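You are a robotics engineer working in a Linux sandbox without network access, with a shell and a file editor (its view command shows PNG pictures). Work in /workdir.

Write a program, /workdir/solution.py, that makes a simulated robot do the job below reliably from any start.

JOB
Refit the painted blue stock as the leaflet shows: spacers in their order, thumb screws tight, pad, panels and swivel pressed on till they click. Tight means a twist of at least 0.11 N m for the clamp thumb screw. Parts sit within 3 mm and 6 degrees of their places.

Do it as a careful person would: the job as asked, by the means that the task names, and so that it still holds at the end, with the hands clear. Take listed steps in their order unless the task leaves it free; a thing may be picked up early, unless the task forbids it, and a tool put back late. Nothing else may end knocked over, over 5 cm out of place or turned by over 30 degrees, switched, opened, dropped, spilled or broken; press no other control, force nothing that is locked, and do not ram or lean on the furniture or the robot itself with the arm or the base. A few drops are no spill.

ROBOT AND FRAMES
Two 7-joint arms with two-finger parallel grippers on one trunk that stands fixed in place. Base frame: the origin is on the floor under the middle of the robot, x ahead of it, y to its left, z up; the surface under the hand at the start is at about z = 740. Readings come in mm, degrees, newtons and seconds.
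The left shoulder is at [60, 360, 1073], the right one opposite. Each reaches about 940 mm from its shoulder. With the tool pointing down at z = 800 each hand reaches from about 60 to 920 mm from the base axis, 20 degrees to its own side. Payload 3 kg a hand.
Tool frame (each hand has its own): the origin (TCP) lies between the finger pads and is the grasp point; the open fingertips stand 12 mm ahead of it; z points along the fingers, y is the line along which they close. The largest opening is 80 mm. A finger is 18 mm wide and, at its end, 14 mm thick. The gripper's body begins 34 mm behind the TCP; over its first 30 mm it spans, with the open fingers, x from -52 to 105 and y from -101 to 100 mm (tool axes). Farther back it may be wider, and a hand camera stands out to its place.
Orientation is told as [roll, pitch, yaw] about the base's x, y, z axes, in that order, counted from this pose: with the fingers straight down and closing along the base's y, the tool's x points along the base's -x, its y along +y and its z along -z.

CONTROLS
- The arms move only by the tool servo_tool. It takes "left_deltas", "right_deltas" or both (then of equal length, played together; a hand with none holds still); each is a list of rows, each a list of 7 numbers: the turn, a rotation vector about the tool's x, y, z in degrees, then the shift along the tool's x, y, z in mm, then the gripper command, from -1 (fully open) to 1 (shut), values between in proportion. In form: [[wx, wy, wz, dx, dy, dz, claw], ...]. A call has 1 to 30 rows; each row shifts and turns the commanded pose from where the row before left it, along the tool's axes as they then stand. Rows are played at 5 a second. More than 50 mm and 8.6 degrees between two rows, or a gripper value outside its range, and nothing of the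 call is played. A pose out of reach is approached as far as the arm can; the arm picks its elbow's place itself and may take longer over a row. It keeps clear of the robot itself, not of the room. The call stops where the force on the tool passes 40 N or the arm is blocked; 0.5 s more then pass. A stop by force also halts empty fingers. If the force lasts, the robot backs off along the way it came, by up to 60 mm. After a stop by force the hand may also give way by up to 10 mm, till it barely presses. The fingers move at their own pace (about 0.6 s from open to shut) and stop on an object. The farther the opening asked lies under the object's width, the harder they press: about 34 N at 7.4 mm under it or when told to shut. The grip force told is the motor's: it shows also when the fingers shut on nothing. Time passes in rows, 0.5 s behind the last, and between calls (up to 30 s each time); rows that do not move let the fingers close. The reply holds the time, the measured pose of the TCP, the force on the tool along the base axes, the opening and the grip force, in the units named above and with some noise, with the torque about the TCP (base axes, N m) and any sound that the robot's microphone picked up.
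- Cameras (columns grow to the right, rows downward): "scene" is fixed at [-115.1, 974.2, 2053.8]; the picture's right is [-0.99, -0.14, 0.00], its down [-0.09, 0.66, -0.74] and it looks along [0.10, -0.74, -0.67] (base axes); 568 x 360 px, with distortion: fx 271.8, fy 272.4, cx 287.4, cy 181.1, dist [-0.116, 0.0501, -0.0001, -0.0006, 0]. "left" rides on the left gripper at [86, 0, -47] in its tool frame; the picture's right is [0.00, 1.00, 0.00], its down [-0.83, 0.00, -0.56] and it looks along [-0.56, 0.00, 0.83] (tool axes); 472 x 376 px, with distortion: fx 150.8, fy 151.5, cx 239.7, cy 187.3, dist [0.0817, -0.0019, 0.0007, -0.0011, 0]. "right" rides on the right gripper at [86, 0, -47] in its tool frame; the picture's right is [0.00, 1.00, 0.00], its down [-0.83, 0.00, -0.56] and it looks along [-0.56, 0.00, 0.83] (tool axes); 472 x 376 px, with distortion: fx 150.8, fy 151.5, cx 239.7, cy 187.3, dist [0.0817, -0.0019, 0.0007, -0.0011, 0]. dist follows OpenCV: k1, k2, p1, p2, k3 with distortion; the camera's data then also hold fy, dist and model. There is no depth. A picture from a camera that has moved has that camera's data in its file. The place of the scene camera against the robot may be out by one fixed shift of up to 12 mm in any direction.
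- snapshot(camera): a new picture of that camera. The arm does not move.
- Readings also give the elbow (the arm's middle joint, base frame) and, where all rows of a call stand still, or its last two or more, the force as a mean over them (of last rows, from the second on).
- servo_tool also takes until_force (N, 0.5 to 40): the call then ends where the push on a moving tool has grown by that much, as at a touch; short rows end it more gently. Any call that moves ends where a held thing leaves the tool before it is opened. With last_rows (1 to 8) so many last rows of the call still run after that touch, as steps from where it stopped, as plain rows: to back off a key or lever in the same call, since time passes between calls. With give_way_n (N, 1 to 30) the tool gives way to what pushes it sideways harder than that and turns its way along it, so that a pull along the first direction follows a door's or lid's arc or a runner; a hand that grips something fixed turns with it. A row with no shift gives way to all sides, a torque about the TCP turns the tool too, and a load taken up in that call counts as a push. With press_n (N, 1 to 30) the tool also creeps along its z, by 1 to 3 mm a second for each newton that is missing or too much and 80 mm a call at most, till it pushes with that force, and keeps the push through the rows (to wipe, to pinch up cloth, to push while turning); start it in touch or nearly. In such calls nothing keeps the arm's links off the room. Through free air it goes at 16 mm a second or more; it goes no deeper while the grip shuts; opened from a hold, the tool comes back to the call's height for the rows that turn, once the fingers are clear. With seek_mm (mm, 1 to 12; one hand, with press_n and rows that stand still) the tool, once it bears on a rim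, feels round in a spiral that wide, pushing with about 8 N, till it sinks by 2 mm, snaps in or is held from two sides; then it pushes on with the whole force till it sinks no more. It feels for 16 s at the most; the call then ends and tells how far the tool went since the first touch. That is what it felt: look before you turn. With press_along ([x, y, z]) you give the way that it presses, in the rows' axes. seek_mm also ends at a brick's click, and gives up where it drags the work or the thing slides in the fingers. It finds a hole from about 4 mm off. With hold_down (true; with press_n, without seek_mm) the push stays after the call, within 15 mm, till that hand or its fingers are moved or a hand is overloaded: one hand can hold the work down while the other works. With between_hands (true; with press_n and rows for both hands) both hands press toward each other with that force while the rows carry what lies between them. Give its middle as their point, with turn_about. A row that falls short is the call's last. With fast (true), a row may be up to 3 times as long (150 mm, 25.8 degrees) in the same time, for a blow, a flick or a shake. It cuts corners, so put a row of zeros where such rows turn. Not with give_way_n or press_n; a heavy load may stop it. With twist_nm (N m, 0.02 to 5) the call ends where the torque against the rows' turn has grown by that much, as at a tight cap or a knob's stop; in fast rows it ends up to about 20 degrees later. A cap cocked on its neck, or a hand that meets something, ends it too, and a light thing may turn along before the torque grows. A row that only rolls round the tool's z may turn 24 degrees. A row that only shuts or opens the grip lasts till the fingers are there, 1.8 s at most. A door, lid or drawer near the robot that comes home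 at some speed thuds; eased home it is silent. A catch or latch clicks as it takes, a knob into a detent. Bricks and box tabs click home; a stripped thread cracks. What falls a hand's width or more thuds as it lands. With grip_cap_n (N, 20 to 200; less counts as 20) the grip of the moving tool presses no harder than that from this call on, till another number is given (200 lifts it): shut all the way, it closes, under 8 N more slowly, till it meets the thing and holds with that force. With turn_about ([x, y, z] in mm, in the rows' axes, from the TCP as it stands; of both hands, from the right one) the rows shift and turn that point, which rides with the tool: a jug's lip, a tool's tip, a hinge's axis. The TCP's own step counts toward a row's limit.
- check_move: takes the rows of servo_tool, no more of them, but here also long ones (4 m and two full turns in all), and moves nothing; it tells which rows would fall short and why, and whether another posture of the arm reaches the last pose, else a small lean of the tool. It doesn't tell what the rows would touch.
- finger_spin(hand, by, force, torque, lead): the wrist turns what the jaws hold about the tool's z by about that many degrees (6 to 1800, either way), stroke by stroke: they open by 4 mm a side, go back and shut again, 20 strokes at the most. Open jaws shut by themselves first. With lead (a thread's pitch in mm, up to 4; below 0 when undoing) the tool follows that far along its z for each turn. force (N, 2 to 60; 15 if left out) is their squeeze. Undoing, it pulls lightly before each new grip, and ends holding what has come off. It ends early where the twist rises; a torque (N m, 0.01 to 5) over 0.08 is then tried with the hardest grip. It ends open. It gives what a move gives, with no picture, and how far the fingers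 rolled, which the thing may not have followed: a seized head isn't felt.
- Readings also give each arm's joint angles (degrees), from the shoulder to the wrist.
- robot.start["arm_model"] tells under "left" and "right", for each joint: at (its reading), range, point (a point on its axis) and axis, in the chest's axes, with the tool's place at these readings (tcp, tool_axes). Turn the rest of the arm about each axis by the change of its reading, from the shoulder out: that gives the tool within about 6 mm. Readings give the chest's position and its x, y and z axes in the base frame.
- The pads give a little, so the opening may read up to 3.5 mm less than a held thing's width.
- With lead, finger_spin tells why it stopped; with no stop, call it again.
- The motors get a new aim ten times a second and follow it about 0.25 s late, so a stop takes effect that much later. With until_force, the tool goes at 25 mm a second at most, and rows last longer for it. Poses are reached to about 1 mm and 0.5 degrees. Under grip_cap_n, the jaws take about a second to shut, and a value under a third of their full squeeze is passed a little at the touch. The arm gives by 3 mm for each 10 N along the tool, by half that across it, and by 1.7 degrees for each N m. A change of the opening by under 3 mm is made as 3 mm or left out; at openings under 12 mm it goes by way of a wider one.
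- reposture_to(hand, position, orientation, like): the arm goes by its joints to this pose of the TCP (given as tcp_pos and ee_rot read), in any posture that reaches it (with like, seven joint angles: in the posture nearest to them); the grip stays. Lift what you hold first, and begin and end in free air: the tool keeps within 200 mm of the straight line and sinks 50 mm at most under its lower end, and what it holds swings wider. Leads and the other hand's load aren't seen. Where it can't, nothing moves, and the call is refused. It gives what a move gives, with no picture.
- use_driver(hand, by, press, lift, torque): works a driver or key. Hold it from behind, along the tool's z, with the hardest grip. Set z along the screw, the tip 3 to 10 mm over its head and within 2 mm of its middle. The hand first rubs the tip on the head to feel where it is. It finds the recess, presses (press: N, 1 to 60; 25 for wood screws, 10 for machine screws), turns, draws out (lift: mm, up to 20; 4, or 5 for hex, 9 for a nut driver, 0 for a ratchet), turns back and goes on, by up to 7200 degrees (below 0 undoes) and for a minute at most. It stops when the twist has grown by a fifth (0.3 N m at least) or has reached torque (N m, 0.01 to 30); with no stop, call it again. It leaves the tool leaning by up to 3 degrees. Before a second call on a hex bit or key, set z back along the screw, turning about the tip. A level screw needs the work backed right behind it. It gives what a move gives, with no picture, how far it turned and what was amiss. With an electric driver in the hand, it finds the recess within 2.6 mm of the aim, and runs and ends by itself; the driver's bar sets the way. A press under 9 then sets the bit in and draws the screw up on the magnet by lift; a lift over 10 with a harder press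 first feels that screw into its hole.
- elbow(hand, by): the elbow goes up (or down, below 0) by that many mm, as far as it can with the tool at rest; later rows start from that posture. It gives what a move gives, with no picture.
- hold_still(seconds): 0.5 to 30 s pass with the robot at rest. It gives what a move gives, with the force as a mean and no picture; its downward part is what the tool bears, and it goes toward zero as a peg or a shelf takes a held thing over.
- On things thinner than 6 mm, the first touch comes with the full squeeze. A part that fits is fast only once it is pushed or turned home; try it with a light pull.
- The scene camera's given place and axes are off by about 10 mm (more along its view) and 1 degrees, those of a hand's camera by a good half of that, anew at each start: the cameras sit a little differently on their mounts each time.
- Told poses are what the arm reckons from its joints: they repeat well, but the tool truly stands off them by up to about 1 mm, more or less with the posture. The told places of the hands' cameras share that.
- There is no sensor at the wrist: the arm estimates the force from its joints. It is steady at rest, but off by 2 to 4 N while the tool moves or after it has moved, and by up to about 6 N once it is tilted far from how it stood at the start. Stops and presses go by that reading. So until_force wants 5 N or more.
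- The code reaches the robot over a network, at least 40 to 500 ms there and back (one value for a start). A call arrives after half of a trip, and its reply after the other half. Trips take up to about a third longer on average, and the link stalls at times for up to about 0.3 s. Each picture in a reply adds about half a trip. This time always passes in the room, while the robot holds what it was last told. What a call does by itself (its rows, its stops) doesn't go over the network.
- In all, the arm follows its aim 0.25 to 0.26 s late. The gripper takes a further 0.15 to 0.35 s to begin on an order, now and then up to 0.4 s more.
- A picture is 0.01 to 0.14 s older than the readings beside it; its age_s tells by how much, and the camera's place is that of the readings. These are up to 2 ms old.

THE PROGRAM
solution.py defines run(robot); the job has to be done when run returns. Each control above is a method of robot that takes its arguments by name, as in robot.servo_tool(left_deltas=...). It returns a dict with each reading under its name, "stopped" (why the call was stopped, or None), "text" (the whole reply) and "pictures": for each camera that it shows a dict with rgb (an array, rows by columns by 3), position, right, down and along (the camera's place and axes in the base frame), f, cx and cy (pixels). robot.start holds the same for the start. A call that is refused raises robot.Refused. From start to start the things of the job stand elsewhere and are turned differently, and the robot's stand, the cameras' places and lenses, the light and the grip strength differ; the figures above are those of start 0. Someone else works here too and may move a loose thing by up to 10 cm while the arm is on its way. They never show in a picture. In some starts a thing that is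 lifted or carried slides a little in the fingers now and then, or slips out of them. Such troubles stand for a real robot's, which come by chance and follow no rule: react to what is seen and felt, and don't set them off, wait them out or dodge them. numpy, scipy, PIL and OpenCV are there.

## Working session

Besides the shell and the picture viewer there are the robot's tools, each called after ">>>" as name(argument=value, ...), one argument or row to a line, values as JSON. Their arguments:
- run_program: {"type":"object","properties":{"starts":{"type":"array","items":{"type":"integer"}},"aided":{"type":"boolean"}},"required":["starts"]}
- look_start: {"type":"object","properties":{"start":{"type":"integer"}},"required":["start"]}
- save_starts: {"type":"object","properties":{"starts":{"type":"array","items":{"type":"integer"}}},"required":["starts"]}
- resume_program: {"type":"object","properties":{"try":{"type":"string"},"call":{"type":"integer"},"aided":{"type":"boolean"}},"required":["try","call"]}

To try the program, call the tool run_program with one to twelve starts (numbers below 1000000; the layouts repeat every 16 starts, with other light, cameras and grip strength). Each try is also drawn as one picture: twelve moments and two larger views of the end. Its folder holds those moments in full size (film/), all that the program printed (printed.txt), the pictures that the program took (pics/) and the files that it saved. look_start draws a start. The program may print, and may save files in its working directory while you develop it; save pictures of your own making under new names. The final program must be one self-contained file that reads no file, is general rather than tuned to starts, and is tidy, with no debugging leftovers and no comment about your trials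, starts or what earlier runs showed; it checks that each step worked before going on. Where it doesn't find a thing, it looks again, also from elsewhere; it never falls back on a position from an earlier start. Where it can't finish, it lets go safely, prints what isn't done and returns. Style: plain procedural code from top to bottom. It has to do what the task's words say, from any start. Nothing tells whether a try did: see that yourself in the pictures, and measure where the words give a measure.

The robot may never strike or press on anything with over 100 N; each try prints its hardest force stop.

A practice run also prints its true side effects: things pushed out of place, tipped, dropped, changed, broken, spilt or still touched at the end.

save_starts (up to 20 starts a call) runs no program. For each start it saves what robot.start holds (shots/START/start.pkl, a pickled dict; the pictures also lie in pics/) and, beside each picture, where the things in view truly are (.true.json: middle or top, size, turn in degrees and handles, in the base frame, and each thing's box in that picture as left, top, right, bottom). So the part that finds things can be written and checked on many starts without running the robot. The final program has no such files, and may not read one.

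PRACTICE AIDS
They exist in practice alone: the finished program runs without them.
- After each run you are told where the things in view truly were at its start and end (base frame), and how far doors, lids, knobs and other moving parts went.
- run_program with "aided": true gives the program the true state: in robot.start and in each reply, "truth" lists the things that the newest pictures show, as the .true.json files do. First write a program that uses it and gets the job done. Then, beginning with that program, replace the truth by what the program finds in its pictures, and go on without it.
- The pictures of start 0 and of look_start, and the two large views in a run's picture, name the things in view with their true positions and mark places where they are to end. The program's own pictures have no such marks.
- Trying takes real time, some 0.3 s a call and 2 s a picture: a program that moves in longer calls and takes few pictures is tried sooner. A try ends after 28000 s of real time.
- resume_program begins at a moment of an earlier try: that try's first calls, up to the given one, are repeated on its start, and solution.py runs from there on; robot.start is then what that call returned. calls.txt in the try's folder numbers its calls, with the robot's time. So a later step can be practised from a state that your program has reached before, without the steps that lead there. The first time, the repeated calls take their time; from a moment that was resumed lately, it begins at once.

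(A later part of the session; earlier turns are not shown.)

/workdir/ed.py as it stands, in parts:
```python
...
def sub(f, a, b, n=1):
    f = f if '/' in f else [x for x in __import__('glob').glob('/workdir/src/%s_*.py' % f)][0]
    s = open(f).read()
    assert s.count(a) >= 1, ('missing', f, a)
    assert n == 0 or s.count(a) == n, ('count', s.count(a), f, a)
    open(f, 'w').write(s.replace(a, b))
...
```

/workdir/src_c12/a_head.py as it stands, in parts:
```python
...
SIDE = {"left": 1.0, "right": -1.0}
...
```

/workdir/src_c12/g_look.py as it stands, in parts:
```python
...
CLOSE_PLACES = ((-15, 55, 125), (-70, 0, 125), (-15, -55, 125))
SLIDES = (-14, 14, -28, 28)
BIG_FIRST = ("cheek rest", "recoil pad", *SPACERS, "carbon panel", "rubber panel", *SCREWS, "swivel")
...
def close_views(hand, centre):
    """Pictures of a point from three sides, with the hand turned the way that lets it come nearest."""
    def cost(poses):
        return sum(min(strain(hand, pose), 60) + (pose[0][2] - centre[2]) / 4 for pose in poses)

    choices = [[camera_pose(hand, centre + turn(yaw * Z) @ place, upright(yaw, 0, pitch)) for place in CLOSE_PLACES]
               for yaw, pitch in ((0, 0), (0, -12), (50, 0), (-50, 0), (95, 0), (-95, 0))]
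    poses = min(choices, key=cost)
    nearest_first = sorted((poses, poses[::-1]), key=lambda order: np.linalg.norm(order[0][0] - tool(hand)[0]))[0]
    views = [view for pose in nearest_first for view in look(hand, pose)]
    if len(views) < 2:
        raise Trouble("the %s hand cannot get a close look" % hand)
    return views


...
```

```bash
cd /workdir && python3 - <<'P'
from ed import *
sub('g', '''               for yaw, pitch in ((0, 0), (0, -12), (50, 0), (-50, 0), (95, 0), (-95, 0))]''',
 '''               for yaw, pitch in ((SIDE[hand] * yaw, pitch) for yaw, pitch in CLOSE_TURNS)]''')
sub('g', '''SLIDES = (''', '''CLOSE_TURNS = ((0, 0), (0, -12), (50, 0), (-50, 0), (95, 0), (-95, 0), (50, -15), (-50, -15), (95, -15), (-95, -15),
               (-135, -10), (-170, 0))
SLIDES = (''')
P
cat src/f_plan.py
```

```text
# ---------------------------------------------------------------- keeping clear

CELL = 2.0
LOOSE_TOP = 791.0
WRIST_RANGE = (-195.0, 100.0)
ELBOW_UP = [-20.0, -17.0, 0.0, 149.0, 0.0, 48.0, -20.0]
REACH, STEEPEST, UPPER_ARM, FOREARM = 808.0, 54.0, 326.6, 392.8
MEETING = vec(500, 0, 960)
BUTT_ZONE = box((-200, 125), (-268, -160), (BOARD,))
COMB_ZONE = box((-240, -40), (-150, 0), (BOARD,))


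def enter(heights, piece):
    """Raises a height map to the top of a convex piece given in the bench frame."""
    hull = cv2.convexHull(((piece[:, :2] - CORNER) / CELL).astype(np.float32))
    layer = cv2.fillConvexPoly(np.zeros_like(heights), np.round(hull * 8).astype(np.int32), piece[:, 2].max(), shift=3)
    np.maximum(heights, layer, out=heights)


def height_map(*left_out):
    heights = np.full((EXTENT[::-1] / CELL).astype(int), TABLE, np.float32)
    fixed = [(dict(pieces=[WORK_BOARD, *FIXTURES, *NEIGHBOUR]), S["bench"]), (dict(pieces=LEAFLET), S["leaflet"])]
    for shape, pose in fixed + standing(*left_out):
        for piece in shape["pieces"]:
            enter(heights, on_bench(at(pose, piece)))
    return heights


def widened(heights, margin):
    size = 2 * round(margin / CELL) + 1
    return cv2.dilate(heights, cv2.getStructuringElement(cv2.MORPH_ELLIPSE, (size, size)))


def margin_maps(*left_out):
    """Height maps from roomy to tight, each with the cost of needing it."""
    heights = height_map(*left_out)
    return [(widened(heights, 8), 0.0), (widened(heights, 4), 3.0), (widened(heights, 2), 7.0), (heights, 14.0)]


def under(heights, pose, points):
    """The map's values under points that ride on a pose, and the points' own heights."""
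    local = at(chain(inverse(S["bench"]), pose), points)
    cells = np.clip(np.round((local[:, :2] - CORNER) / CELL), 0, EXTENT / CELL - 1).astype(int)
    return heights[cells[:, 1], cells[:, 0]], local[:, 2]


def clearance(heights, pose, points):
    below, own = under(heights, pose, points)
    return (own - below).min()


def from_shoulder(hand, pose):
    return at(pose, vec(0, 0, -215)) - vec(60, 360 * SIDE[hand], 1073)


def wrist_angle(hand, pose, yaw):
    """Rough reading of the last joint for a pose whose yaw is counted without wrapping."""
    return SIDE[hand] * (yaw - heading(from_shoulder(hand, pose)))


def unwrapped_yaw(hand, pose, near=np.mean(WRIST_RANGE)):
    yaw = lean_and_yaw(pose[1])[1]
    return min((yaw - 360, yaw, yaw + 360), key=lambda y: abs(wrist_angle(hand, pose, y) - near))


def wrist_bend(hand, pose):
    """Reading of the sixth joint with the arm in the plane of the tool's z, and the wrist's distance from the shoulder."""
    flange = from_shoulder(hand, pose)
    along = flange @ pose[1][:, 2] + 8
    across = math.sqrt(max(flange @ flange - (along - 8) ** 2, 0)) - 88
    span = math.hypot(along, across)
    corner = math.acos(np.clip((FOREARM ** 2 + span ** 2 - UPPER_ARM ** 2) / (2 * FOREARM * span), -1, 1))
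    return math.degrees(math.atan2(across, along) - corner) - 12.1, span


def strain(hand, pose):
    """Cost of a tool pose for the arm: infinite where it is likely out of reach."""
    lean = math.degrees(math.acos(np.clip(-pose[1][2, 2], -1, 1)))
    reach = np.linalg.norm(from_shoulder(hand, pose))
    bend, span = wrist_bend(hand, pose)
    if lean > STEEPEST or reach > REACH or bend < -26 or span < 225:
        return math.inf
    wrist = wrist_angle(hand, pose, unwrapped_yaw(hand, pose))
    spare = min(wrist - WRIST_RANGE[0], WRIST_RANGE[1] - wrist)
    if spare < 0:
        return math.inf
    return lean / 12 + max(0, reach - 760) / 10 + max(0, 60 - spare) / 15 + max(0, -bend) / 6


def awkwardness(maps, hand, pose, points):
    """Cost of a tool pose among the things on the bench: infinite where the hand does not fit."""
    cost = strain(hand, pose)
    if cost == math.inf or clearance(maps[-1][0], pose, points) < 0.7:
        return math.inf
    cost += 12 * sum(np.linalg.norm(pose[0] - p) < 10 and np.abs(np.diag(R.T @ pose[1])).min() > 0.97 for p, R in S["failures"])
    return cost + next(extra for heights, extra in maps if clearance(heights, pose, points) >= 0.7)


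def route(hand, start, yaw, end):
    """Poses from start, whose unwrapped yaw is given, to end, with the wrist turning its free way."""
    turned = unwrapped_yaw(hand, end) - yaw
    leans = lean_and_yaw(start[1])[0], lean_and_yaw(end[1])[0]
    count = max(1, math.ceil(abs(turned) / 40))
    return [(start[0] + share * (end[0] - start[0]),
             upright(yaw + share * turned, *(leans[0] + share * (leans[1] - leans[0]))[:2]))
            for share in np.arange(count + 1) / count]


def present_yaw(hand):
    return unwrapped_yaw(hand, S["command"][hand], S["reply"][hand + "_joint angles"][6])


def free_height(hand, poses, jaws):
    """Height of the TCP at which the hand and its load pass over everything along these poses."""
    heights = np.maximum(widened(height_map(), 14), LOOSE_TOP)
    points = hand_points(jaws, S["jaws"][hand])
    if hand in S["held"]:
        name, held = S["held"][hand][:2]
        points = np.vstack([points, at(held, PARTS[name]["hull"])])
    between = list(poses)
    for a, b in zip(poses, poses[1:]):
        count = math.ceil(np.linalg.norm(b[0] - a[0]) / 20) + 3
        between += [(a[0] + (b[0] - a[0]) * i / count, turn(angle_of(b[1] @ a[1].T) * i / count) @ a[1]) for i in range(count)]
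    return max(pose[0][2] + 12 - clearance(heights, pose, points) for pose in between)


def raised(pose, height):
    return vec(*pose[0][:2], max(pose[0][2], height)), pose[1]


def reachable(hand, poses):
    """Asks the robot whether the arm can visit these poses in turn, coming from above."""
    path, yaw = [S["command"][hand]], present_yaw(hand)
    for pose in poses:
        path += route(hand, raised(path[-1], 860), yaw, raised(pose, 860)) + [pose]
        yaw = unwrapped_yaw(hand, pose)
    rows = [r for a, b in zip(path, path[1:]) for r in rows_between(hand, a, b, 300.0, 60.0)]
    return listen(S["robot"].check_move(**{hand + "_deltas": rows[:30]}))["text"].startswith("every row")


def travel(hand, p, R, jaws=None):
    """Goes through the free air over the bench to a pose, or to the lowest safe place above it."""
    end = (np.asarray(p, float), R)
    jaws = S["jaws"][hand] if jaws is None else jaws
    pace = 25.0 if hand in S["held"] else 45.0
    across = route(hand, S["command"][hand], present_yaw(hand), end)
    height = free_height(hand, across, jaws)
    across, end = [raised(pose, height) for pose in across], raised(end, free_height(hand, [end], jaws))
    stopped = across[0][0][2] > tool(hand)[0][2] + 2 and move(hand, across[0][0], S["command"][hand][1], step=pace)
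    stopped = stopped or move(hand, across[-1][0], R, jaws, pace, via=across[1:-1])
    if not stopped and np.linalg.norm(tool(hand)[0] - end[0]) > 2:
        stopped = move(hand, *end, step=pace)
    if stopped:
        check_grip(hand)
        raise Trouble("the %s arm was stopped on its way" % hand)
    if np.linalg.norm(tool(hand)[0] - end[0]) > 4 or np.linalg.norm(angle_of(R.T @ tool(hand)[1])) > 3:
        raise Trouble("the %s arm does not reach" % hand)


def lower(hand, p, R, jaws=None):
    """Travels to above a pose and sinks to it, ready to stop at a touch."""
    travel(hand, p, R, jaws)
    if settle(hand, p, R, guard=9, step=5):
        raise Trouble("the %s hand met something on its way down" % hand)


def twist(hand):
    """How far the upper arm is turned round. It wanders over many moves, and brings the elbow near the trunk."""
    return abs(S["reply"][hand + "_joint angles"][2])


def park(hand):
    """Takes a hand to its own side, with the elbow up. An arm that is too wound up for that goes by its joints."""
    place = [450.0, 500.0 * SIDE[hand], 1000.0]
    if np.linalg.norm(tool(hand)[0] - place) > 10:
        with contextlib.suppress(Trouble):
            travel(hand, place, upright())
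    if np.linalg.norm(tool(hand)[0] - place) > 10:
        take_pose_as_aim(hand)
        shift(hand, max(0.0, 980 - tool(hand)[0][2]) * Z, step=20)
    elif twist(hand) < 15:
        return
    with contextlib.suppress(S["robot"].Refused):
        call("reposture_to", hand=hand, position=place, orientation=[0.0, 0.0, 0.0], like=ELBOW_UP)
    take_pose_as_aim(hand)
    if np.linalg.norm(tool(hand)[0] - place) > 10:
        raise Trouble("the %s arm does not get out of the way" % hand)


def take_over(hand):
    """Gives one hand the bench to itself."""
    park(other(hand))
    if twist(hand) > 70:
        park(hand)


# ---------------------------------------------------------------- choosing grips

def twins(name, pose):
    """The poses in which a symmetric part looks the same."""
    return [pose] + [(pose[0], pose[1] @ spin) for spin in PARTS[name]["spins"]]


def grasps(name):
    """Ways to hold a part: the tool's pose in the part's axes, the hand's points, a cost, and whether it suits the seat."""
    shape = PARTS[name]
    if "grasps" not in shape:
        shape["grasps"] = []
        screw = shape["kind"] == "screw"
        cants = (0, -7, 7, -14, 14) if shape["kind"] == "panel" else (0,)
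        angles = np.arange(-180, 180, 7.5) if screw else np.arange(-45, 46, 7.5)
        spares = (19, 12) if shape["kind"] in ("plate", "cheek") else (14, 8)
        for (across, centre, width, cost), spare in itertools.product(shape["grips"], spares):
            points, by_faces = hand_points(width + spare, width), across[2] > 0.5
            down, backs = (np.cross(across, Y), (19.5,)) if by_faces else (-Z, (-2, 0, 2, 4, 6))
            for side, angle, cant, back in itertools.product((1, -1), angles, cants, backs):
                y = side * across
                z = turn(-angle * y) @ down
                R = np.c_[np.cross(y, z), y, z] @ turn(cant * X)
                pose = (centre - back * R[:, 2], R)
                shallow = back + width / 2 * math.sin(math.radians(abs(cant)))
                risk = 0 if screw else abs(angle) / 6 + 3 * max(0, shallow - 4)
                if (screw or shallow <= 6) and at(inverse(pose), shape["points"])[:, 2].min() > -31:
                    shape["grasps"].append(dict(
                        pose=pose, width=width, jaws=width + spare, points=points, cant=cant,
                        cost=cost + abs(back) + abs(cant) / 2 + risk + 1.5 * (spares[0] - spare),
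                        final=shape["angles"][0] <= angle <= shape["angles"][1] and abs(cant) < 10 and not by_faces))
    return shape["grasps"]


def rescue_grasps(name):
    """Ways to take up a part that has fallen over."""
    found, shape = [], FALLEN[name]
    for (rank, (across, down, centre, width)), side, spare in itertools.product(enumerate(shape["grips"]), (1, -1), (14, 8)):
        y, points = side * across, hand_points(width + spare, width)
        for angle, cant, back in itertools.product(range(-45, 46, 15), shape.get("cants", (0,)), (0, 2, 4)):
            z = turn(-angle * y) @ down
            pose = (centre - back * z, np.c_[np.cross(y, z), y, z] @ turn(cant * X))
            if at(inverse(pose), PARTS[name]["points"])[:, 2].min() > -31:
                found.append(dict(pose=pose, width=width, jaws=width + spare, points=points, style=(rank, side, angle),
                                  cost=rank / 4 + abs(angle) / 10 + abs(cant) / 3 + back + 1.5 * (14 - spare)))
    return found


def ranked(maps, hand, pose, choices):
    """The grasps that can be taken on a part in this pose, as (cost, grasp), the cheapest first."""
    costs = []
    for grasp in choices:
        tool_pose = chain(pose, grasp["pose"])
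        if abs(tool_pose[1][2, 1]) < 0.5 and tool_pose[1][2, 2] < -0.5:
            costs.append((grasp["cost"] + awkwardness(maps, hand, tool_pose, grasp["points"]), grasp))
    return sorted((entry for entry in costs if entry[0] < math.inf), key=lambda entry: entry[0])


def deliveries(maps, hand, name, grip_pose, points):
    """For a part held thus, the tool poses that put it into its seat, as (cost, pose), the cheapest first."""
    costs = []
    for p, R in twins(name, seat(name)):
        tool_pose = chain((p, R), grip_pose)
        letting_go = tool_pose[0] + S["stock"][1] @ PARTS[name]["clear"], tool_pose[1]
        costs.append((awkwardness(maps, hand, letting_go, points), tool_pose))
    return sorted((entry for entry in costs if entry[0] < math.inf), key=lambda entry: entry[0])


def final_grasps(maps, hand, name):
    """The grasps with which a part can be put into its seat, each with the best tool pose there."""
    found = [(grasp, deliveries(maps, hand, name, grasp["pose"], grasp["points"])) for grasp in grasps(name) if grasp["final"]]
    return [dict(grasp, cost=grasp["cost"] + ways[0][0], delivery=ways[0][1]) for grasp, ways in found if ways]


def direct_grasp(hand, name):
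    maps, pose = margin_maps(name), S["poses"][name]
    for cost, grasp in ranked(maps, hand, pose, final_grasps(maps, hand, name))[:12]:
        if reachable(hand, [chain(pose, grasp["pose"]), grasp["delivery"]]):
            return grasp
    return None


def free_floor(heights, name):
    """For each cell, how far it is from anything but bare board outside the zones where the hands have yet to work."""
    taken = heights.copy()
    for zone in zones_to_keep(name):
        enter(taken, zone + Z)
    return cv2.distanceTransform((taken == BOARD).astype(np.uint8), cv2.DIST_L2, 3) * CELL


def zones_to_keep(name):
    butt = [BUTT_ZONE] if "recoil pad" not in S["done"] else []
    return butt + ([COMB_ZONE] if name != "cheek rest" and SCREWS[1] not in S["done"] else [])


def parkings(hand, name, choices, away):
    """Pairs of one of these grasps and a free place on the board from which the part can be taken straight to its seat."""
    shape, pose, maps = PARTS[name], S["poses"][name], margin_maps(name)
    second, floor = final_grasps(margin_maps(*loose()), hand, name), free_floor(maps[-1][0], name)
    rest = shape.get("rest", np.eye(3))
    height = BOARD - (shape["points"] @ rest.T)[:, 2].min()
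    places = []
    for x, y, yaw in itertools.product(range(-180, 100, 20), range(-480, 350, 25), range(0, 360, 45)):
        place = bench(vec(x, y, height), turn(yaw * Z) @ rest)
        distance = np.linalg.norm(place[0] - pose[0])
        may_roll_off = shape["kind"] == "screw" and from_the_edge(place[0]) < 30
        if distance >= away and not may_roll_off and under(floor, place, shape["hull"])[0].min() > 8:
            places.append(((distance + np.linalg.norm(place[0] - seat(name)[0])) / 80, place))
    plans = []
    for cost, place in sorted(places, key=lambda entry: entry[0])[:300 if choices else 0]:
        onward = ranked(maps, hand, place, second)
        for there, grasp in ranked(maps, hand, place, choices)[:1] if onward else ():
            plans.append((cost + there + onward[0][0], grasp, place))
        if len(plans) >= 40:
            break
    return [plan[1:] for plan in sorted(plans, key=lambda plan: plan[0])[:12]]


def relocation(hand, name, away):
    """A grasp that can be taken on a part, and a free place to carry it to; None if there is none."""
    pose = S["poses"][name]
    choices = [dict(grasp, cost=cost) for cost, grasp in ranked(margin_maps(name), hand, pose, grasps(name))[:60]]
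    for grasp, place in parkings(hand, name, choices, away):
        if reachable(hand, [chain(pose, grasp["pose"]), chain(place, grasp["pose"])]):
            return grasp, place
    return None


def swept(grasp):
    """Points of a hand on its way to a grasp, in the part's axes, and the room that each of them needs."""
    points = np.vstack([grasp["points"] - back * Z for back in (0, 10, 25)])
    return at(grasp["pose"], points), np.tile(np.where(grasp["points"][:, 2] > -30, 1.8, 7.0), 3)


def meeting(poses):
    """For the two tools' poses in a part's axes: the part's pose in the air that suits both arms best, with its cost."""
    left, right = (poses[hand][1][:, 2] for hand in HANDS)
    spread = math.degrees(math.acos(np.clip(left @ right, -1, 1)))
    best = (math.inf, None)
    for swing in (0, 30, -30) if 80 < spread < 151 else ():
        across, up = unit(right - left), -unit(left + right)
        place = MEETING, turn(swing * Z) @ np.array([np.cross(across, up), across, up])
        tools = {hand: chain(place, poses[hand]) for hand in HANDS}
        wrists = [abs(wrist_angle(hand, pose, unwrapped_yaw(hand, pose)) + 15) for hand, pose in tools.items()]
        cost = spread / 15 + abs(swing) / 15 + sum(wrists) / 40
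        if max(wrists) < 110 and cost < best[0]:
            best = cost, place
    return best


def offers(giver, name, wanted):
    """Those wanted grasps that the other hand can take while the giver holds up a fallen part, with what that needs."""
    styles, pairs, found = set(), [], []
    for cost, given in ranked(margin_maps(name), giver, S["poses"][name], rescue_grasps(name)):
        if given["style"] not in styles:
            styles.add(given["style"])
            points, room = swept(given)
            tree = cKDTree(points)
            for grasp in wanted:
                more, place = meeting({giver: given["pose"], other(giver): grasp["pose"]})
                if place:
                    pairs.append((tree, room, dict(grasp, cost=cost + more + grasp["cost"], given=given, meeting=place)))
    for tree, room, grasp in sorted(pairs, key=lambda pair: pair[2]["cost"]):
        points, needed = swept(grasp)
        gaps, nearest = tree.query(points, distance_upper_bound=15)
        if (gaps > needed + room[nearest % len(room)]).all():
            found.append(grasp)
        if len(found) >= 100:
            break
    return found


def rescue(giver, name):
    """An offer that both arms can do, and where the other hand then puts the part; None if there is none.

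    The swivel, which stands up only in a hole, goes straight to its seat.
    """
    taker, pose = other(giver), S["poses"][name]
    if name == "swivel":
        found = offers(giver, name, final_grasps(margin_maps(name), taker, name))[:12]
        plans = [(grasp, chain(grasp["delivery"], inverse(grasp["pose"]))) for grasp in found]
    else:
        plans = parkings(taker, name, offers(giver, name, sorted(grasps(name), key=lambda grasp: grasp["cost"])[:250]), 0.0)
    for grasp, place in plans:
        if (reachable(giver, [chain(where, grasp["given"]["pose"]) for where in (pose, grasp["meeting"])])
                and reachable(taker, [chain(where, grasp["pose"]) for where in (grasp["meeting"], place)])):
            return grasp, place
    return None


def on_its_lugs(name, pose):
    """The pose that a panel which has tipped onto a long edge has once it is level again; else the pose itself."""
    p, R = pose
    foot = p - 8 * R[:, 2]
    tipped = name == "carbon panel" and abs(R[2, 0]) > 0.25 and foot[2] < floor_under(foot) + 3
    return (vec(foot[0], foot[1], floor_under(foot) + 8), turn(heading(R[:, 0]) * Z)) if tipped else pose


def cramped(maps, name, pose):
    return clearance(maps[2][0], pose, PARTS[name]["points"]) < -3


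def cheapest_stroke(hand, plans):
    """Of (cost, tool pose, shift, the part's pose afterwards), the cheapest that the arm can do, without its cost."""
    for _, pose, by, after in sorted((plan for plan in plans if plan[0] < math.inf), key=lambda plan: plan[0])[:12]:
        if reachable(hand, [pose, (pose[0] + by, pose[1])]):
            return pose, by, after
    return None


def levelling_stroke(hand, name):
    """A slanting stroke of the shut fingertips that presses a tipped panel's raised edge down."""
    maps, normal = margin_maps(name), S["poses"][name][1][:, 2]
    level = on_its_lugs(name, S["poses"][name])
    if normal @ level[1][:, 2] > 0.99 or cramped(maps, name, level) or not ranked(maps, hand, level, grasps(name)):
        return None
    uphill = -unit(normal * vec(1, 1, 0))
    end, by = level[0] + 6 * uphill + 20.2 * Z, 18 * uphill - 10 * Z
    turns = [upright(heading(uphill) + yaw) for yaw in range(0, 360, 90)]
    return cheapest_stroke(hand, [(awkwardness(maps, hand, (end, R), hand_points(0)), (end - by, R), by, level) for R in turns])


def free_run(heights, name, way):
    """The lengths, in steps of 10 mm, by which a part can slide along a way without running into anything."""
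    (p, R), hull, lengths = S["poses"][name], PARTS[name]["hull"], []
    allowed = np.maximum(*under(heights, (p, R), hull)) + 1
    for length in range(10, 260, 10):
        x, y, _ = on_bench(p + length * way)
        if (under(heights, (p + length * way, R), hull)[0] > allowed).any() or min(x - TABLE_FRONT, y - TABLE_END) < 40:
            break
        lengths.append(length)
    return lengths


def pushing_stroke(hand, name):
    """A level stroke of the shut fingertips that pushes a part to where the fingers can get at it, or further still."""
    def prospect(by):
        after = on_its_lugs(name, (p + by, R))
        onward = ranked(maps[:2], hand, after, choices)
        return onward[0][0] / 4 + 20 * cramped(maps, name, after) if onward else math.inf

    (p, R), maps, plans = S["poses"][name], margin_maps(name), []
    choices = rescue_grasps(name) if has_fallen(name, (p, R)) else grasps(name)[::3]
    edge = heading(R[:, np.abs(R[2, :2]).argmin()])
    lenient = cv2.erode(maps[-1][0], np.ones((3, 3), np.uint8))
    for angle in range(0, 360, 15):
        way = S["bench"][1] @ turn(angle * Z) @ X
        lengths = free_run(lenient, name, way)
        enough = next((length for length in lengths[:2] + lengths[2::3] if prospect(length * way) < math.inf), None)
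        if enough is None:
            continue
        oblique = abs(math.sin(math.radians(2 * (heading(way) - edge)))) * (name not in SCREWS)
        costs = {length: prospect(length * way) + 35 * oblique + enough / 15 - (length - enough) / 5
                 for length in lengths if -30 < length - enough <= 30}
        for cost, pose, run in pushers(maps, hand, at((p, R), PARTS[name]["pieces"][0]), way, max(costs) + 10):
            more, length = min(((costs[length], length) for length in costs if length < run), default=(math.inf, 0))
            plans.append((cost + more, pose, (length + 10) * way, (p + length * way, R)))
    return cheapest_stroke(hand, plans)


def pushers(maps, hand, body, way, most):
    """Tool poses with the shut fingertips low behind a body, as (cost, pose, how far they can go along a way)."""
    points, middle, found = hand_points(0), body.mean(0), []
    along = (body - middle) @ way
    behind, rear = middle + (along.min() - 5) * way, body[along < along.min() + 2]
    highest = min(max(middle[2], rear[:, 2].mean() - 3), body[:, 2].max() - 4)
    for yaw, skew, roll, pitch in itertools.product(range(0, 360, 90), (0, 14, -14), (0, 12, -12), (0, 7, 11, -7, -16)):
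        R = upright(heading(way) + yaw + skew, roll, pitch)
        tips = points[points[:, 2] > 14.5 - np.ptp(body[:, 2])] @ R.T
        for aside in (0, 6, -6):
            p = behind + aside * np.cross(way, Z) - (tips @ way).max() * way - 10 * R[:, 2]
            p[2] = highest - tips[:, 2].min()
            rooms = (clearance(maps[-1][0], (p + length * way, R), points) - 1.5 for length in range(0, most + 1, 10))
            rooms = list(itertools.takewhile(lambda room: room > 0, rooms))
            if len(rooms) > 2:
                low, run = p - min(rooms) * Z, 10 * (len(rooms) - 1)
                cost = max(awkwardness(maps, hand, (low + share * run * way, R), points) for share in (0, 0.5, 1))
                found.append((cost + abs(aside) / 2 + abs(skew) / 3, (low, R), run))
    return found
```

```bash
cd /workdir && cat src/h_handle.py src/j_run.py; cat dev/trace.py
```

```text
# ---------------------------------------------------------------- handling parts

def hand_for(name):
    """The hand that reaches both the part and its seat the more easily."""
    if PARTS[name]["kind"] == "plate":
        return "right"
    places = [(S["poses"][name][0] + 20 * Z, DOWN), (seat(name)[0] + 20 * Z, DOWN)]
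    return min(HANDS, key=lambda hand: max(np.linalg.norm(from_shoulder(hand, place)) for place in places)
               - 60 * (hand == ("right" if name == "cheek rest" else "left")))


def approach(hand, name, p, R, jaws):
    """Lowers the fingers beside a loose part, after a last look whether it is still there.

    The pose counts as a failure until the caller strikes it off.
    """
    S["failures"].append((p, R))
    travel(hand, p, R, jaws)
    if forget_missing([snap(hand)], [name]):
        raise Trouble("the %s has been moved" % name)
    settle(hand, p, R, guard=9, step=5)
    if np.linalg.norm(tool(hand)[0] - p) > 2.5:
        raise Trouble("the fingers did not get down beside the %s" % name)


def pick(hand, name, grasp):
    approach(hand, name, *chain(S["poses"][name], grasp["pose"]), grasp["jaws"])
    width = grip(hand, 0)
    if abs(width - grasp["width"]) > 3.5:
        grip(hand, grasp["jaws"])
        raise Trouble("the %s was not gripped well" % name)
    S["failures"].pop()
    S["held"][hand] = [name, inverse(grasp["pose"]), width, S["poses"].pop(name)]
    if shift(hand, 12 * Z, step=4):
        check_grip(hand)
        raise Trouble("the %s did not come up" % name)


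def holding_pose(hand, pose):
    """Where the tool has to be for the held part to be in this pose."""
    return chain(pose, inverse(S["held"][hand][1]))


def let_go(hand, spread=12.0, aside=0 * Z):
    name, held, width = S["held"].pop(hand)[:3]
    S["poses"][name] = chain(tool(hand), held)
    S["jaws"][hand] = width + spread
    shift(hand, 0.0, rest=4)
    if aside.any():
        shift(hand, aside)
    shift(hand, 25 * Z, step=8)


def touch_down(hand, pose):
    """Brings the held part down until it bears on what it is to lie on in this pose."""
    travel(hand, *holding_pose(hand, pose))
    look_in_hand(hand)
    p, R = holding_pose(hand, pose)
    if settle(hand, p + 15 * Z, R, guard=9, step=5):
        check_grip(hand)
        raise Trouble("something is in the way of the %s" % S["held"][hand][0])
    feel(hand, -21 * Z)
    check_grip(hand)


def rearrange(hand, name, away=0.0):
    """Carries a part to a free place from which it can go straight to its seat, or else nudges it so that it can
    be gripped. One that has fallen over goes by way of the other hand. Returns whether any of this could be done."""
    if has_fallen(name, S["poses"][name]):
        park(hand)
        stroke, plan = None, rescue(hand, name)
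    else:
        stroke = levelling_stroke(hand, name)
        plan = None if stroke else relocation(hand, name, away)
    if plan:
        carry(hand, name, *plan)
        return True
    stroke = stroke or pushing_stroke(hand, name)
    if stroke:
        nudge(hand, name, *stroke)
    return bool(stroke)


def nudge(hand, name, start, by, after):
    approach(hand, name, *start, 0)
    S["failures"].pop()
    short = np.linalg.norm(by) - feel(hand, by, 7, 4)
    S["poses"][name] = after[0] - short * unit(by) * vec(1, 1, 0), after[1]
    shift(hand, -4 * unit(by) if by[2] == 0 else 4 * Z, step=2)
    shift(hand, 30 * Z, step=10)


def push_clear(hand, name):
    """Pushes a stray part that the fingers have missed twice to a roomier place. Returns whether it did."""
    missed = sum(np.linalg.norm(p - S["poses"][name][0]) < 45 for p, _ in S["failures"])
    stroke = missed > 1 and "home" not in PARTS[name] and pushing_stroke(hand, name)
    if stroke:
        S["failures"].clear()
        nudge(hand, name, *stroke)
    return bool(stroke)


def set_aside(name, away=0.0):
    hand = hand_for(name)
    take_over(hand)
    locate(hand, name)
    if not rearrange(hand, name, away):
        raise Trouble("there is no way to move the %s" % name)


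def carry(hand, name, grasp, place):
    pick(hand, name, grasp.get("given", grasp))
    if "given" in grasp:
        pass_on(hand, grasp, place)
        hand = other(hand)
    if name == "swivel":
        return drop_in(hand, name)
    touch_down(hand, place)
    let_go(hand)


def pass_on(giver, grasp, place):
    """The other hand comes in from its side and grips the part that the giver holds up; the giver then leaves."""
    taker, name = other(giver), S["held"][giver][0]
    travel(giver, *holding_pose(giver, grasp["meeting"]))
    shift(giver, 0.0, rest=1)
    check_grip(giver)
    p, R = chain(chain(tool(giver), S["held"][giver][1]), grasp["pose"])
    travel(taker, p - 60 * R[:, 2] + 150 * SIDE[taker] * Y, R, grasp["jaws"])
    missed = move(taker, p - 60 * R[:, 2], step=15) or settle(taker, p, guard=9, step=5) or abs(grip(taker, 0) - grasp["width"]) > 3.5
    if missed:
        S["failures"].append(chain(S["held"][giver][3], grasp["given"]["pose"]))
    else:
        del S["held"][giver]
        S["held"][taker] = [name, inverse(grasp["pose"]), opening(taker), place]
    hand, jaws = (taker, grasp["jaws"]) if missed else (giver, grasp["given"]["jaws"])
    grip(hand, jaws)
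    shift(hand, -60 * tool(hand)[1][:, 2], step=8)
    shift(hand, 150 * SIDE[hand] * Y)
    park(hand)
    if missed:
        raise Trouble("the %s was not passed on" % name)


def clear_zones(name):
    """Moves other parts, the small ones first, out of the zones where the hands have yet to work."""
    for stray in loose()[::-1] * 3:
        pose = S["poses"][stray]
        points = on_bench(at(pose, PARTS[stray]["hull"]))[:, :2]
        inside = [((points > zone.min(0)[:2]) & (points < zone.max(0)[:2])).all(1).any() for zone in zones_to_keep(stray)]
        if stray != name and not on_stock(stray, pose) and any(inside):
            set_aside(stray)


def fetch(hand, name):
    """Takes up a part in a grip that suits its seat; where there is none, it or its neighbour is moved first."""
    for _ in range(8):
        locate(hand, name)
        if push_clear(hand, name):
            continue
        grasp = direct_grasp(hand, name)
        if grasp:
            return pick(hand, name, grasp)
        if not rearrange(hand, name):
            strays = [(np.linalg.norm(S["poses"][stray][0] - S["poses"][name][0]), stray)
                      for stray in loose() if stray != name and "home" not in PARTS[stray]]
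            distance, stray = min(strays, default=(math.inf, None))
            if distance > 140:
                break
            set_aside(stray, 120.0)
            take_over(hand)
    raise Trouble("the %s cannot be gripped for its seat" % name)


def withdraw():
    """After a mishap: notes where a part has dropped, lays back what is still held and takes the hands up."""
    for hand in HANDS:
        take_pose_as_aim(hand)
    for hand in HANDS:
        if hand in S["held"] and abs(opening(hand) - S["held"][hand][2]) > 3:
            name, held, _, origin = S["held"].pop(hand)
            p, R = chain(tool(hand), held)
            drop = 0.0 if on_stock(name, (p, R)) else clearance(height_map(), (p, R), PARTS[name]["hull"])
            S["poses"][name] = origin if np.linalg.norm((p - origin[0])[:2]) < 10 else (p - max(drop, 0) * Z, R)
            S["upset"].add(name)
        if hand in S["held"]:
            try:
                park(other(hand))
                touch_down(hand, S["held"][hand][3])
            except Trouble:
                feel(hand, -70 * Z, step=3)
            let_go(hand)
        shift(hand, max(0.0, 865 - tool(hand)[0][2]) * Z, step=10)


# ---------------------------------------------------------------- the job

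ORDER = (*SPACERS, "recoil pad", "cheek rest", *SCREWS, "rubber panel", "carbon panel", "swivel")
SLIDING = (*SPACERS, "cheek rest")


def recover(name):
    """Looks how a part lies after a mishap, and sets it upright if it has fallen over."""
    for _ in range(6):
        hand = hand_for(name)
        take_over(hand)
        locate(hand, name)
        if not has_fallen(name, S["poses"][name]):
            return S["upset"].remove(name)
        if not rearrange(hand, name):
            break
    raise Trouble("the %s cannot be set upright" % name)


def bring(hand, name):
    if name == "recoil pad":
        return bring_pad(hand, name)
    fetch(hand, name)
    if name in SPACERS:
        slide_in(hand, on_the_stock(ROD_MIDDLE, ROD_TIPS - 4, 0), S["stock"][1][:, 1], 22, 0.5)
    elif name == "cheek rest":
        slide_in(hand, on_the_stock(COMB - 63.3, PARTS[name]["seat"][1], 0), S["stock"][1][:, 0], 35, 4.0)
    else:
        drop_in(hand, name)


def drive_home(hand, name):
    """Pushes, presses or turns a part home. Returns False if one that is to latch or come tight has not."""
    if name in SCREWS:
        return tighten(hand, name)
    push = {"plate": push_plate, "cheek": push_cheek_rest}.get(PARTS[name]["kind"], press_on_top)
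    if name in SLIDING or not S["latched"]:
        push(hand, name)
    return name in SLIDING or S["latched"]


def is_home(hand, name):
    """Looks whether a part sits in its seat.

    The blue cheek rest does not stand out against the blue stock, so it counts where it was felt.
    """
    felt = S["poses"][name]
    views = look_at_seat(hand, name)
    S["poses"][name] = felt if name == "cheek rest" else seat(name)
    if name != "cheek rest" and not measure(name, views):
        raise Trouble("the %s is not in its seat" % name)
    return np.abs(at(inverse(seat(name)), S["poses"][name][0])).max() < (2.5 if name in SLIDING else 4)


def refit(name):
    """Tries to bring one part home. Returns whether it is."""
    surveyed = S["stale"] or name not in S["poses"]
    if surveyed:
        survey()
    if name not in S["poses"]:
        raise Trouble("the %s is nowhere to be seen" % name)
    for part in loose():
        if part in S["upset"] and not (part == "cheek rest" and on_stock(part, S["poses"][part])):
            recover(part)
    begun = on_stock(name, S["poses"][name])
    if not begun and PARTS[name]["kind"] in ("plate", "cheek"):
        clear_zones(name)
    hand = hand_for(name)
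    take_over(hand)
    views = look_at_seat(hand, name)
    if not surveyed and forget_missing(views, loose()):
        raise Trouble("a part has been moved")
    if not begun:
        S["latched"] = False
        bring(hand, name)
    fast = drive_home(hand, name)
    return is_home(hand, name) and fast


def prepare():
    find_stock()
    for hand in HANDS[::-1]:
        calibrate(hand)
    for name, shape in PARTS.items():
        if "home" in shape:
            S["poses"][name] = bench(vec(*shape["home"]), turn(90 * Z * (name == "swivel")))
    return True


def secure_screws():
    """Takes thumb screws off the very edge of the board, from which the least jolt would roll them."""
    if S["stale"]:
        survey()
    for name in sorted((name for name in SCREWS if name in S["poses"]), key=lambda name: S["poses"][name][0][0]):
        if S["poses"][name][0][2] > BOARD + 7 and from_the_edge(S["poses"][name][0]) < 12:
            hand = hand_for(name)
            take_over(hand)
            locate(hand, name)
            plan = relocation(hand, name, 0.0)
            if plan:
                carry(hand, name, *plan)
    return True


def stand_clear():
    park("right")
    travel("left", bench(vec(10, -30, 1000))[0], upright(), 80)
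    return True


def persist(job, *names, tries=10):
    """Runs a step until it reports success, clearing up after each mishap. Returns whether it did."""
    for _ in range(tries):
        try:
            if job(*names):
                return True
        except Exception as trouble:
            print("trying again:", trouble)
            withdraw()
            S["upset"].update(names)
            S["stale"] = "slipped" not in str(trouble)
    return False


def run(robot):
    S.update(robot=robot, reply=robot.start, command={}, aim={}, jaws={}, mount={}, white={}, held={}, poses={},
             done=set(), upset=set(), failures=[], surveys=0, stale=True)
    for hand in HANDS:
        S["jaws"][hand], S["mount"][hand], S["white"][hand] = 80, np.zeros(6), vec(136, 125, 110)
        take_pose_as_aim(hand)
    if persist(prepare, tries=3):
        persist(secure_screws, tries=3)
        for name in ORDER:
            S["latched"] = False
            if not persist(refit, name):
                break
            S["done"].add(name)
        persist(stand_clear, tries=2)
    left = [name for name in ORDER if name not in S["done"]]
    print("not done: " + ", ".join(left) if left else "done")


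import pickle, time, traceback
np.set_printoptions(suppress=True, precision=1, linewidth=220)
DBG = dict(n=0, truth=[], t0=time.time(), calls=0)
LOG = open('log.txt', 'a')
def log(*a):
    print('%4d %5.0f' % (DBG['calls'], S['reply']['time_s']), *a, file=LOG); LOG.flush()
KEY = {'white spacer': 'white butt', 'grey spacer': 'grey butt', 'orange spacer': 'orange butt', 'recoil pad': 'recoil', 'cheek rest': 'cheek', SCREWS[0]: 'screw', SCREWS[1]: 'screw', 'carbon panel': 'carbon', 'rubber panel': 'rubber', 'swivel': 'swivel'}
def true_of(key, near):
    T = [t for t in DBG['truth'] if key in t['name']]
    return min(T, key=lambda t: np.linalg.norm(t['centre'] - near)) if T else None
def versus(name, pose):
    P = PARTS[name]['points']; c = at(pose, (P.min(0) + P.max(0)) / 2); t = true_of(KEY[name], c)
    s = 'at %s yaw %.1f tilt %.1f' % (on_bench(pose[0]), heading(pose[1][:, 0]), np.degrees(np.arccos(np.clip(pose[1][2, 2], -1, 1))))
    return s + (' | err %s true yaw %s tilt %s' % (c - t['centre'], t['yaw'], t['tilt']) if t else '')
class Counting:
    def __init__(s, r): s.r = r; s.start = r.start; s.Refused = r.Refused
    def __getattr__(s, n):
        def f(**k):
            if n == 'servo_tool' and SLIP and len(k) == 1 and not DBG.get('busy'):
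                key = list(k)[0]; hand = key[:-7]; rows = k[key]
                if hand in S['held'] and np.abs(np.array(rows)[:, 3:6]).sum() > 20:
                    name = S['held'][hand][0]; rng = DBG.setdefault('rng', np.random.default_rng(int(abs(s.start['left_tcp_pos'][0]) * 10) + SLIP[0]))
                    left = DBG.setdefault('slip', {}).setdefault(name, [int(rng.integers(1, 9)) if rng.random() < SLIP[1] else 10000])
                    if 0 <= left[0] < len(rows):
                        i = left[0]; left[0] = -1; DBG['busy'] = True
                        loose_ = 1 - (opening(hand) + 5) / 40
                        new = rows[:max(i - 1, 0)] + [r[:6] + [loose_] for r in (rows[max(i - 1, 0):] + [[0.0] * 6] * 4)[:4]]
                        f(**{key: new[-30:]}); r = f(**{key: [[0.0] * 6 + [1.0]] * 4}); DBG['busy'] = False
                        log('  INJECTED SLIP', name, 'near', on_bench(r[hand + '_tcp_pos']))
                        return dict(r, stopped='a held thing left the tool')
                    if left[0] >= 0: left[0] -= len(rows)
            DBG['calls'] += 1; r = getattr(s.r, n)(**k)
            if r.get('truth') is not None and n == 'snapshot':
                t = r['truth']; DBG['truth'] = t['things'] if isinstance(t, dict) else t
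            if SPY and n == 'servo_tool' and SPY[0] <= DBG['calls'] <= SPY[1]:
                q = s.r.snapshot(camera=SPY[2]); t = q['truth']; t = t['things'] if isinstance(t, dict) else t
                log('        spy', on_bench(r[SPY[2] + '_tcp_pos']), r[SPY[2] + '_ee_rot'], r[SPY[2] + '_grip_width'], r[SPY[2] + '_ft_force'], [(x['name'][:6], on_bench(x['centre']), x['yaw'], x['tilt']) for x in t if any(k in x['name'] for k in SPY[3:])])
            if SPY and DBG['calls'] > SPY[1]: raise SystemExit
            if n not in ('snapshot', 'check_move'):
                for l in r['text'].split('\n'):
                    if l.startswith(('heard', 'fingers rolled')): log('     ', l)
                if r['stopped'] and 'changed by' not in r['stopped']: log('      STOP', r['stopped'][:150])
            elif n == 'check_move' and not r['text'].startswith('every'): DBG.get('last') != r['text'][:60] and not DBG.update(last=r['text'][:60]) and log('      unreachable', r['text'][r['text'].find('fall short') + 10:][:110].replace('\n', ' '))
            return r
        return f
def wrapf(fn, after=None, before=None):
    orig = globals()[fn]
    def f(*a, **k):
        if before: before(*a, **k)
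        r = orig(*a, **k)
        if after: after(r, *a, **k)
        return r
    globals()[fn] = f
def state(): return {k: v for k, v in S.items() if k != 'robot'}
def snap_after(v, hand):
    DBG['n'] += 1; v['id'] = DBG['n']
def bf(r, name, guesses, views):
    near = np.linalg.norm(eye(views[0])[0] - r[0][0]) < 200 and len(views) <= 3
    if near or r[1] > 0.1: log('   fit' if near else '   far', name, 'score %.2f' % r[1], versus(name, r[0]), 'pics', [v.get('id') for v in views][:1])
    if near: pickle.dump(dict(name=name, guesses=guesses, views=[slim(v) for v in views], S=state(), result=r, truth=DBG['truth']), open('fit%03d.pkl' % views[0]['id'], 'wb'))
def slim(v): return dict(v, maps={}, rgb=np.round(v['rgb']).astype(np.uint8))
def stock_after(r, *a):
    t = true_of('butt stock', S['stock'][0])
    log('   stock', on_bench(S['stock'][0]), 'yaw %.1f' % heading(S['stock'][1][:, 0]), ('err %s yaw %s' % (S['stock'][0] - t['centre'], t['yaw'] + 90)) if t else '')
def inhand_before(hand): DBG['h0'] = S['held'][hand][1]
def inhand_after(r, hand):
    name, held = S['held'][hand][:2]
    if PARTS[name]['kind'] == 'plate': return
    log('   inhand', name, 'shift', held[0] - DBG['h0'][0], 'turn', angle_of(held[1] @ DBG['h0'][1].T), 'w', opening(hand), versus(name, chain(tool(hand), held)), 'pic', DBG['n'])
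    pickle.dump(dict(name=name, views=[slim(DBG['view'])], before=DBG['h0'], S=state(), result=held, truth=DBG['truth']), open('hand%03d.pkl' % DBG['n'], 'wb'))
def gdesc(g, pose): 
    R = chain(pose, g['pose'])[1]
    return 'cost %.1f lean %s yaw %.0f at %s cant %s' % (g['cost'], lean_and_yaw(R)[0][:2], lean_and_yaw(R)[1], g['pose'][0], g.get('cant'))
wrapf('snap', lambda v, h: (snap_after(v, h), DBG.update(view=v)))
wrapf('best_fit', bf)
wrapf('refit_stock', stock_after)
wrapf('calibrate', lambda r, h: (log('calibrated', h, S['mount'][h], S['white'][h]), stock_after(r)))
wrapf('look_in_hand', inhand_after, inhand_before)
wrapf('spot_leaflet', lambda r, v: (log('   leaflet', on_bench(r[0][0]), '%.1f score %.2f' % (heading(r[0][1][:, 0]), r[1])), pickle.dump(dict(views=[slim(x) for x in v], S=state()), open('survey%03d.pkl' % DBG['n'], 'wb'))))
wrapf('pick', lambda r, h, n, g: log('   picked w', opening(h)), lambda h, n, g: log('  pick', h, n, gdesc(g, S['poses'][n])))
wrapf('carry', None, lambda h, n, g, p: log('  carry', n, 'to', on_bench(p[0]), 'yaw %.0f' % heading(p[1][:, 1])))
wrapf('nudge', None, lambda h, n, s, by, a: log('  nudge', n, 'from', on_bench(s[0]), lean_and_yaw(s[1]), 'by', by))
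wrapf('feel', lambda r, h, by, *a, **k: log('     feel', h, by, 'went %.1f' % r, 'at', on_bench(tool(h)[0]), 'F', force(h), 'stop' if S['reply']['stopped'] else ''))
wrapf('press', lambda r, h, w, n, **k: log('     press', h, n, 'at', on_bench(tool(h)[0]), 'F', force(h)))
wrapf('creep_both', lambda r, l, rr, *a: log('     creep', l, 'L', on_bench(tool('left')[0]), force('left'), 'R', on_bench(tool('right')[0]), force('right')))
wrapf('pinch', lambda r, p: log('     pinched L', on_bench(tool('left')[0]), force('left'), 'R', on_bench(tool('right')[0]), force('right')))
wrapf('forget_missing', lambda r, v, n: r and log('   MISSING', [x for x in n if x not in S['poses']]))
def checkpoint(name):
    DBG['tries'] = DBG.get('tries', []) + [name]
    if DBG['tries'].count(name) > MAXTRY: raise SystemExit
    log('PART', name, 'real %.0f' % (time.time() - DBG['t0']))
    pickle.dump(state(), open('state%04d.pkl' % DBG['calls'], 'wb'))
wrapf('refit', lambda r, n: log('  home' if r else '  NOT HOME', n), checkpoint)
wrapf('withdraw', None, lambda: log('TROUBLE', traceback.format_exc().strip().split('\n')[-1], [f.name for f in traceback.extract_tb(__import__('sys').exc_info()[2])][1:]))
def move_after(r, hand, p, *a, **k):
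    miss = tool(hand)[0] - np.asarray(p, float)
    if not r and np.linalg.norm(miss) > 2.5 and k.get('step', 45) != 0.5: log('      SHORT', hand, miss, 'at', tool(hand)[0], S['reply'][hand + '_ee_rot'], 'J', S['reply'][hand + '_joint angles'], 'F', force(hand))
wrapf('move', move_after)
wrapf('grip', lambda r, h, j: j == 0 and log('    shut on', r, 'miss', tool(h)[0] - S['aim'][h][0], 'F', force(h), 'J', S['reply'][h + '_joint angles']))
wrapf('survey', None, lambda: log('  survey'))
_run = run
RESUME = None
SPY = EXP = None
MAXTRY = 4
UPSET = set()
SLIP = None
wrapf('recover', None, lambda n: log('  recover', n))
wrapf('pass_on', lambda r, *a: log('  passed', S['reply']['left_joint angles'], S['reply']['right_joint angles']), lambda h, g, p: log('  pass_on', h, 'taker at', g['pose'][0], 'z', g['pose'][1][:, 2], 'to', on_bench(p[0])))
def spy(hand, *keys):
    q = S['robot'].snapshot(camera=hand); r = S['reply']
    log('        spy', [(x['name'][:6], on_bench(x['centre']).tolist().__repr__() and np.round(on_bench(x['centre']), 1).tolist(), x['yaw'], x['tilt']) for x in DBG['truth'] if any(k in x['name'] for k in keys)])
#OPT
def run(robot):
    global prepare, ORDER, RESUME
    if isinstance(RESUME, list):
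        RESUME = ['/workdir/runs/%s.pkl' % r for r in RESUME]
        RESUME = min(RESUME, key=lambda f: abs((lambda d: d.get('S', d))(pickle.load(open(f, 'rb')))['reply']['time_s'] - robot.start['time_s']))
    if RESUME:
        st = pickle.load(open(RESUME, 'rb')); DBG['calls'] = int(RESUME[-8:-4]) if 'state' in RESUME else 0
        if 'S' in st:
            st['S']['poses'][st['name']] = st['result'][0]; st = st['S']
        if EXP:
            S.update(st, robot=Counting(robot)); return EXP()
        def prepare():
            S.update(st); S.setdefault('failures', []); S.setdefault('stale', False); S.setdefault('upset', set()); S.setdefault('latched', False); S['upset'] |= UPSET; return True
        ORDER = [n for n in ORDER if n not in st['done']]
        if 'left_tcp_pos' not in robot.start: robot.start.update(st['reply'])
    _run(Counting(robot))
    log('END real %.0f' % (time.time() - DBG['t0']))
    S['robot'].snapshot(camera='left'); st = true_of('butt stock', S['stock'][0])
    if st:
        for n in ORDER:
            P = PARTS[n]['points']; R = turn((st['yaw'] + 90) * Z); want = np.array(st['centre']) + R @ (vec(*PARTS[n]['seat']) + (P.min(0) + P.max(0)) / 2)
            t = true_of(KEY[n], want)
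            if t: log('FINAL', n, t['centre'] - want, 'yaw', t['yaw'] - st['yaw'], 'tilt', t['tilt'])
```

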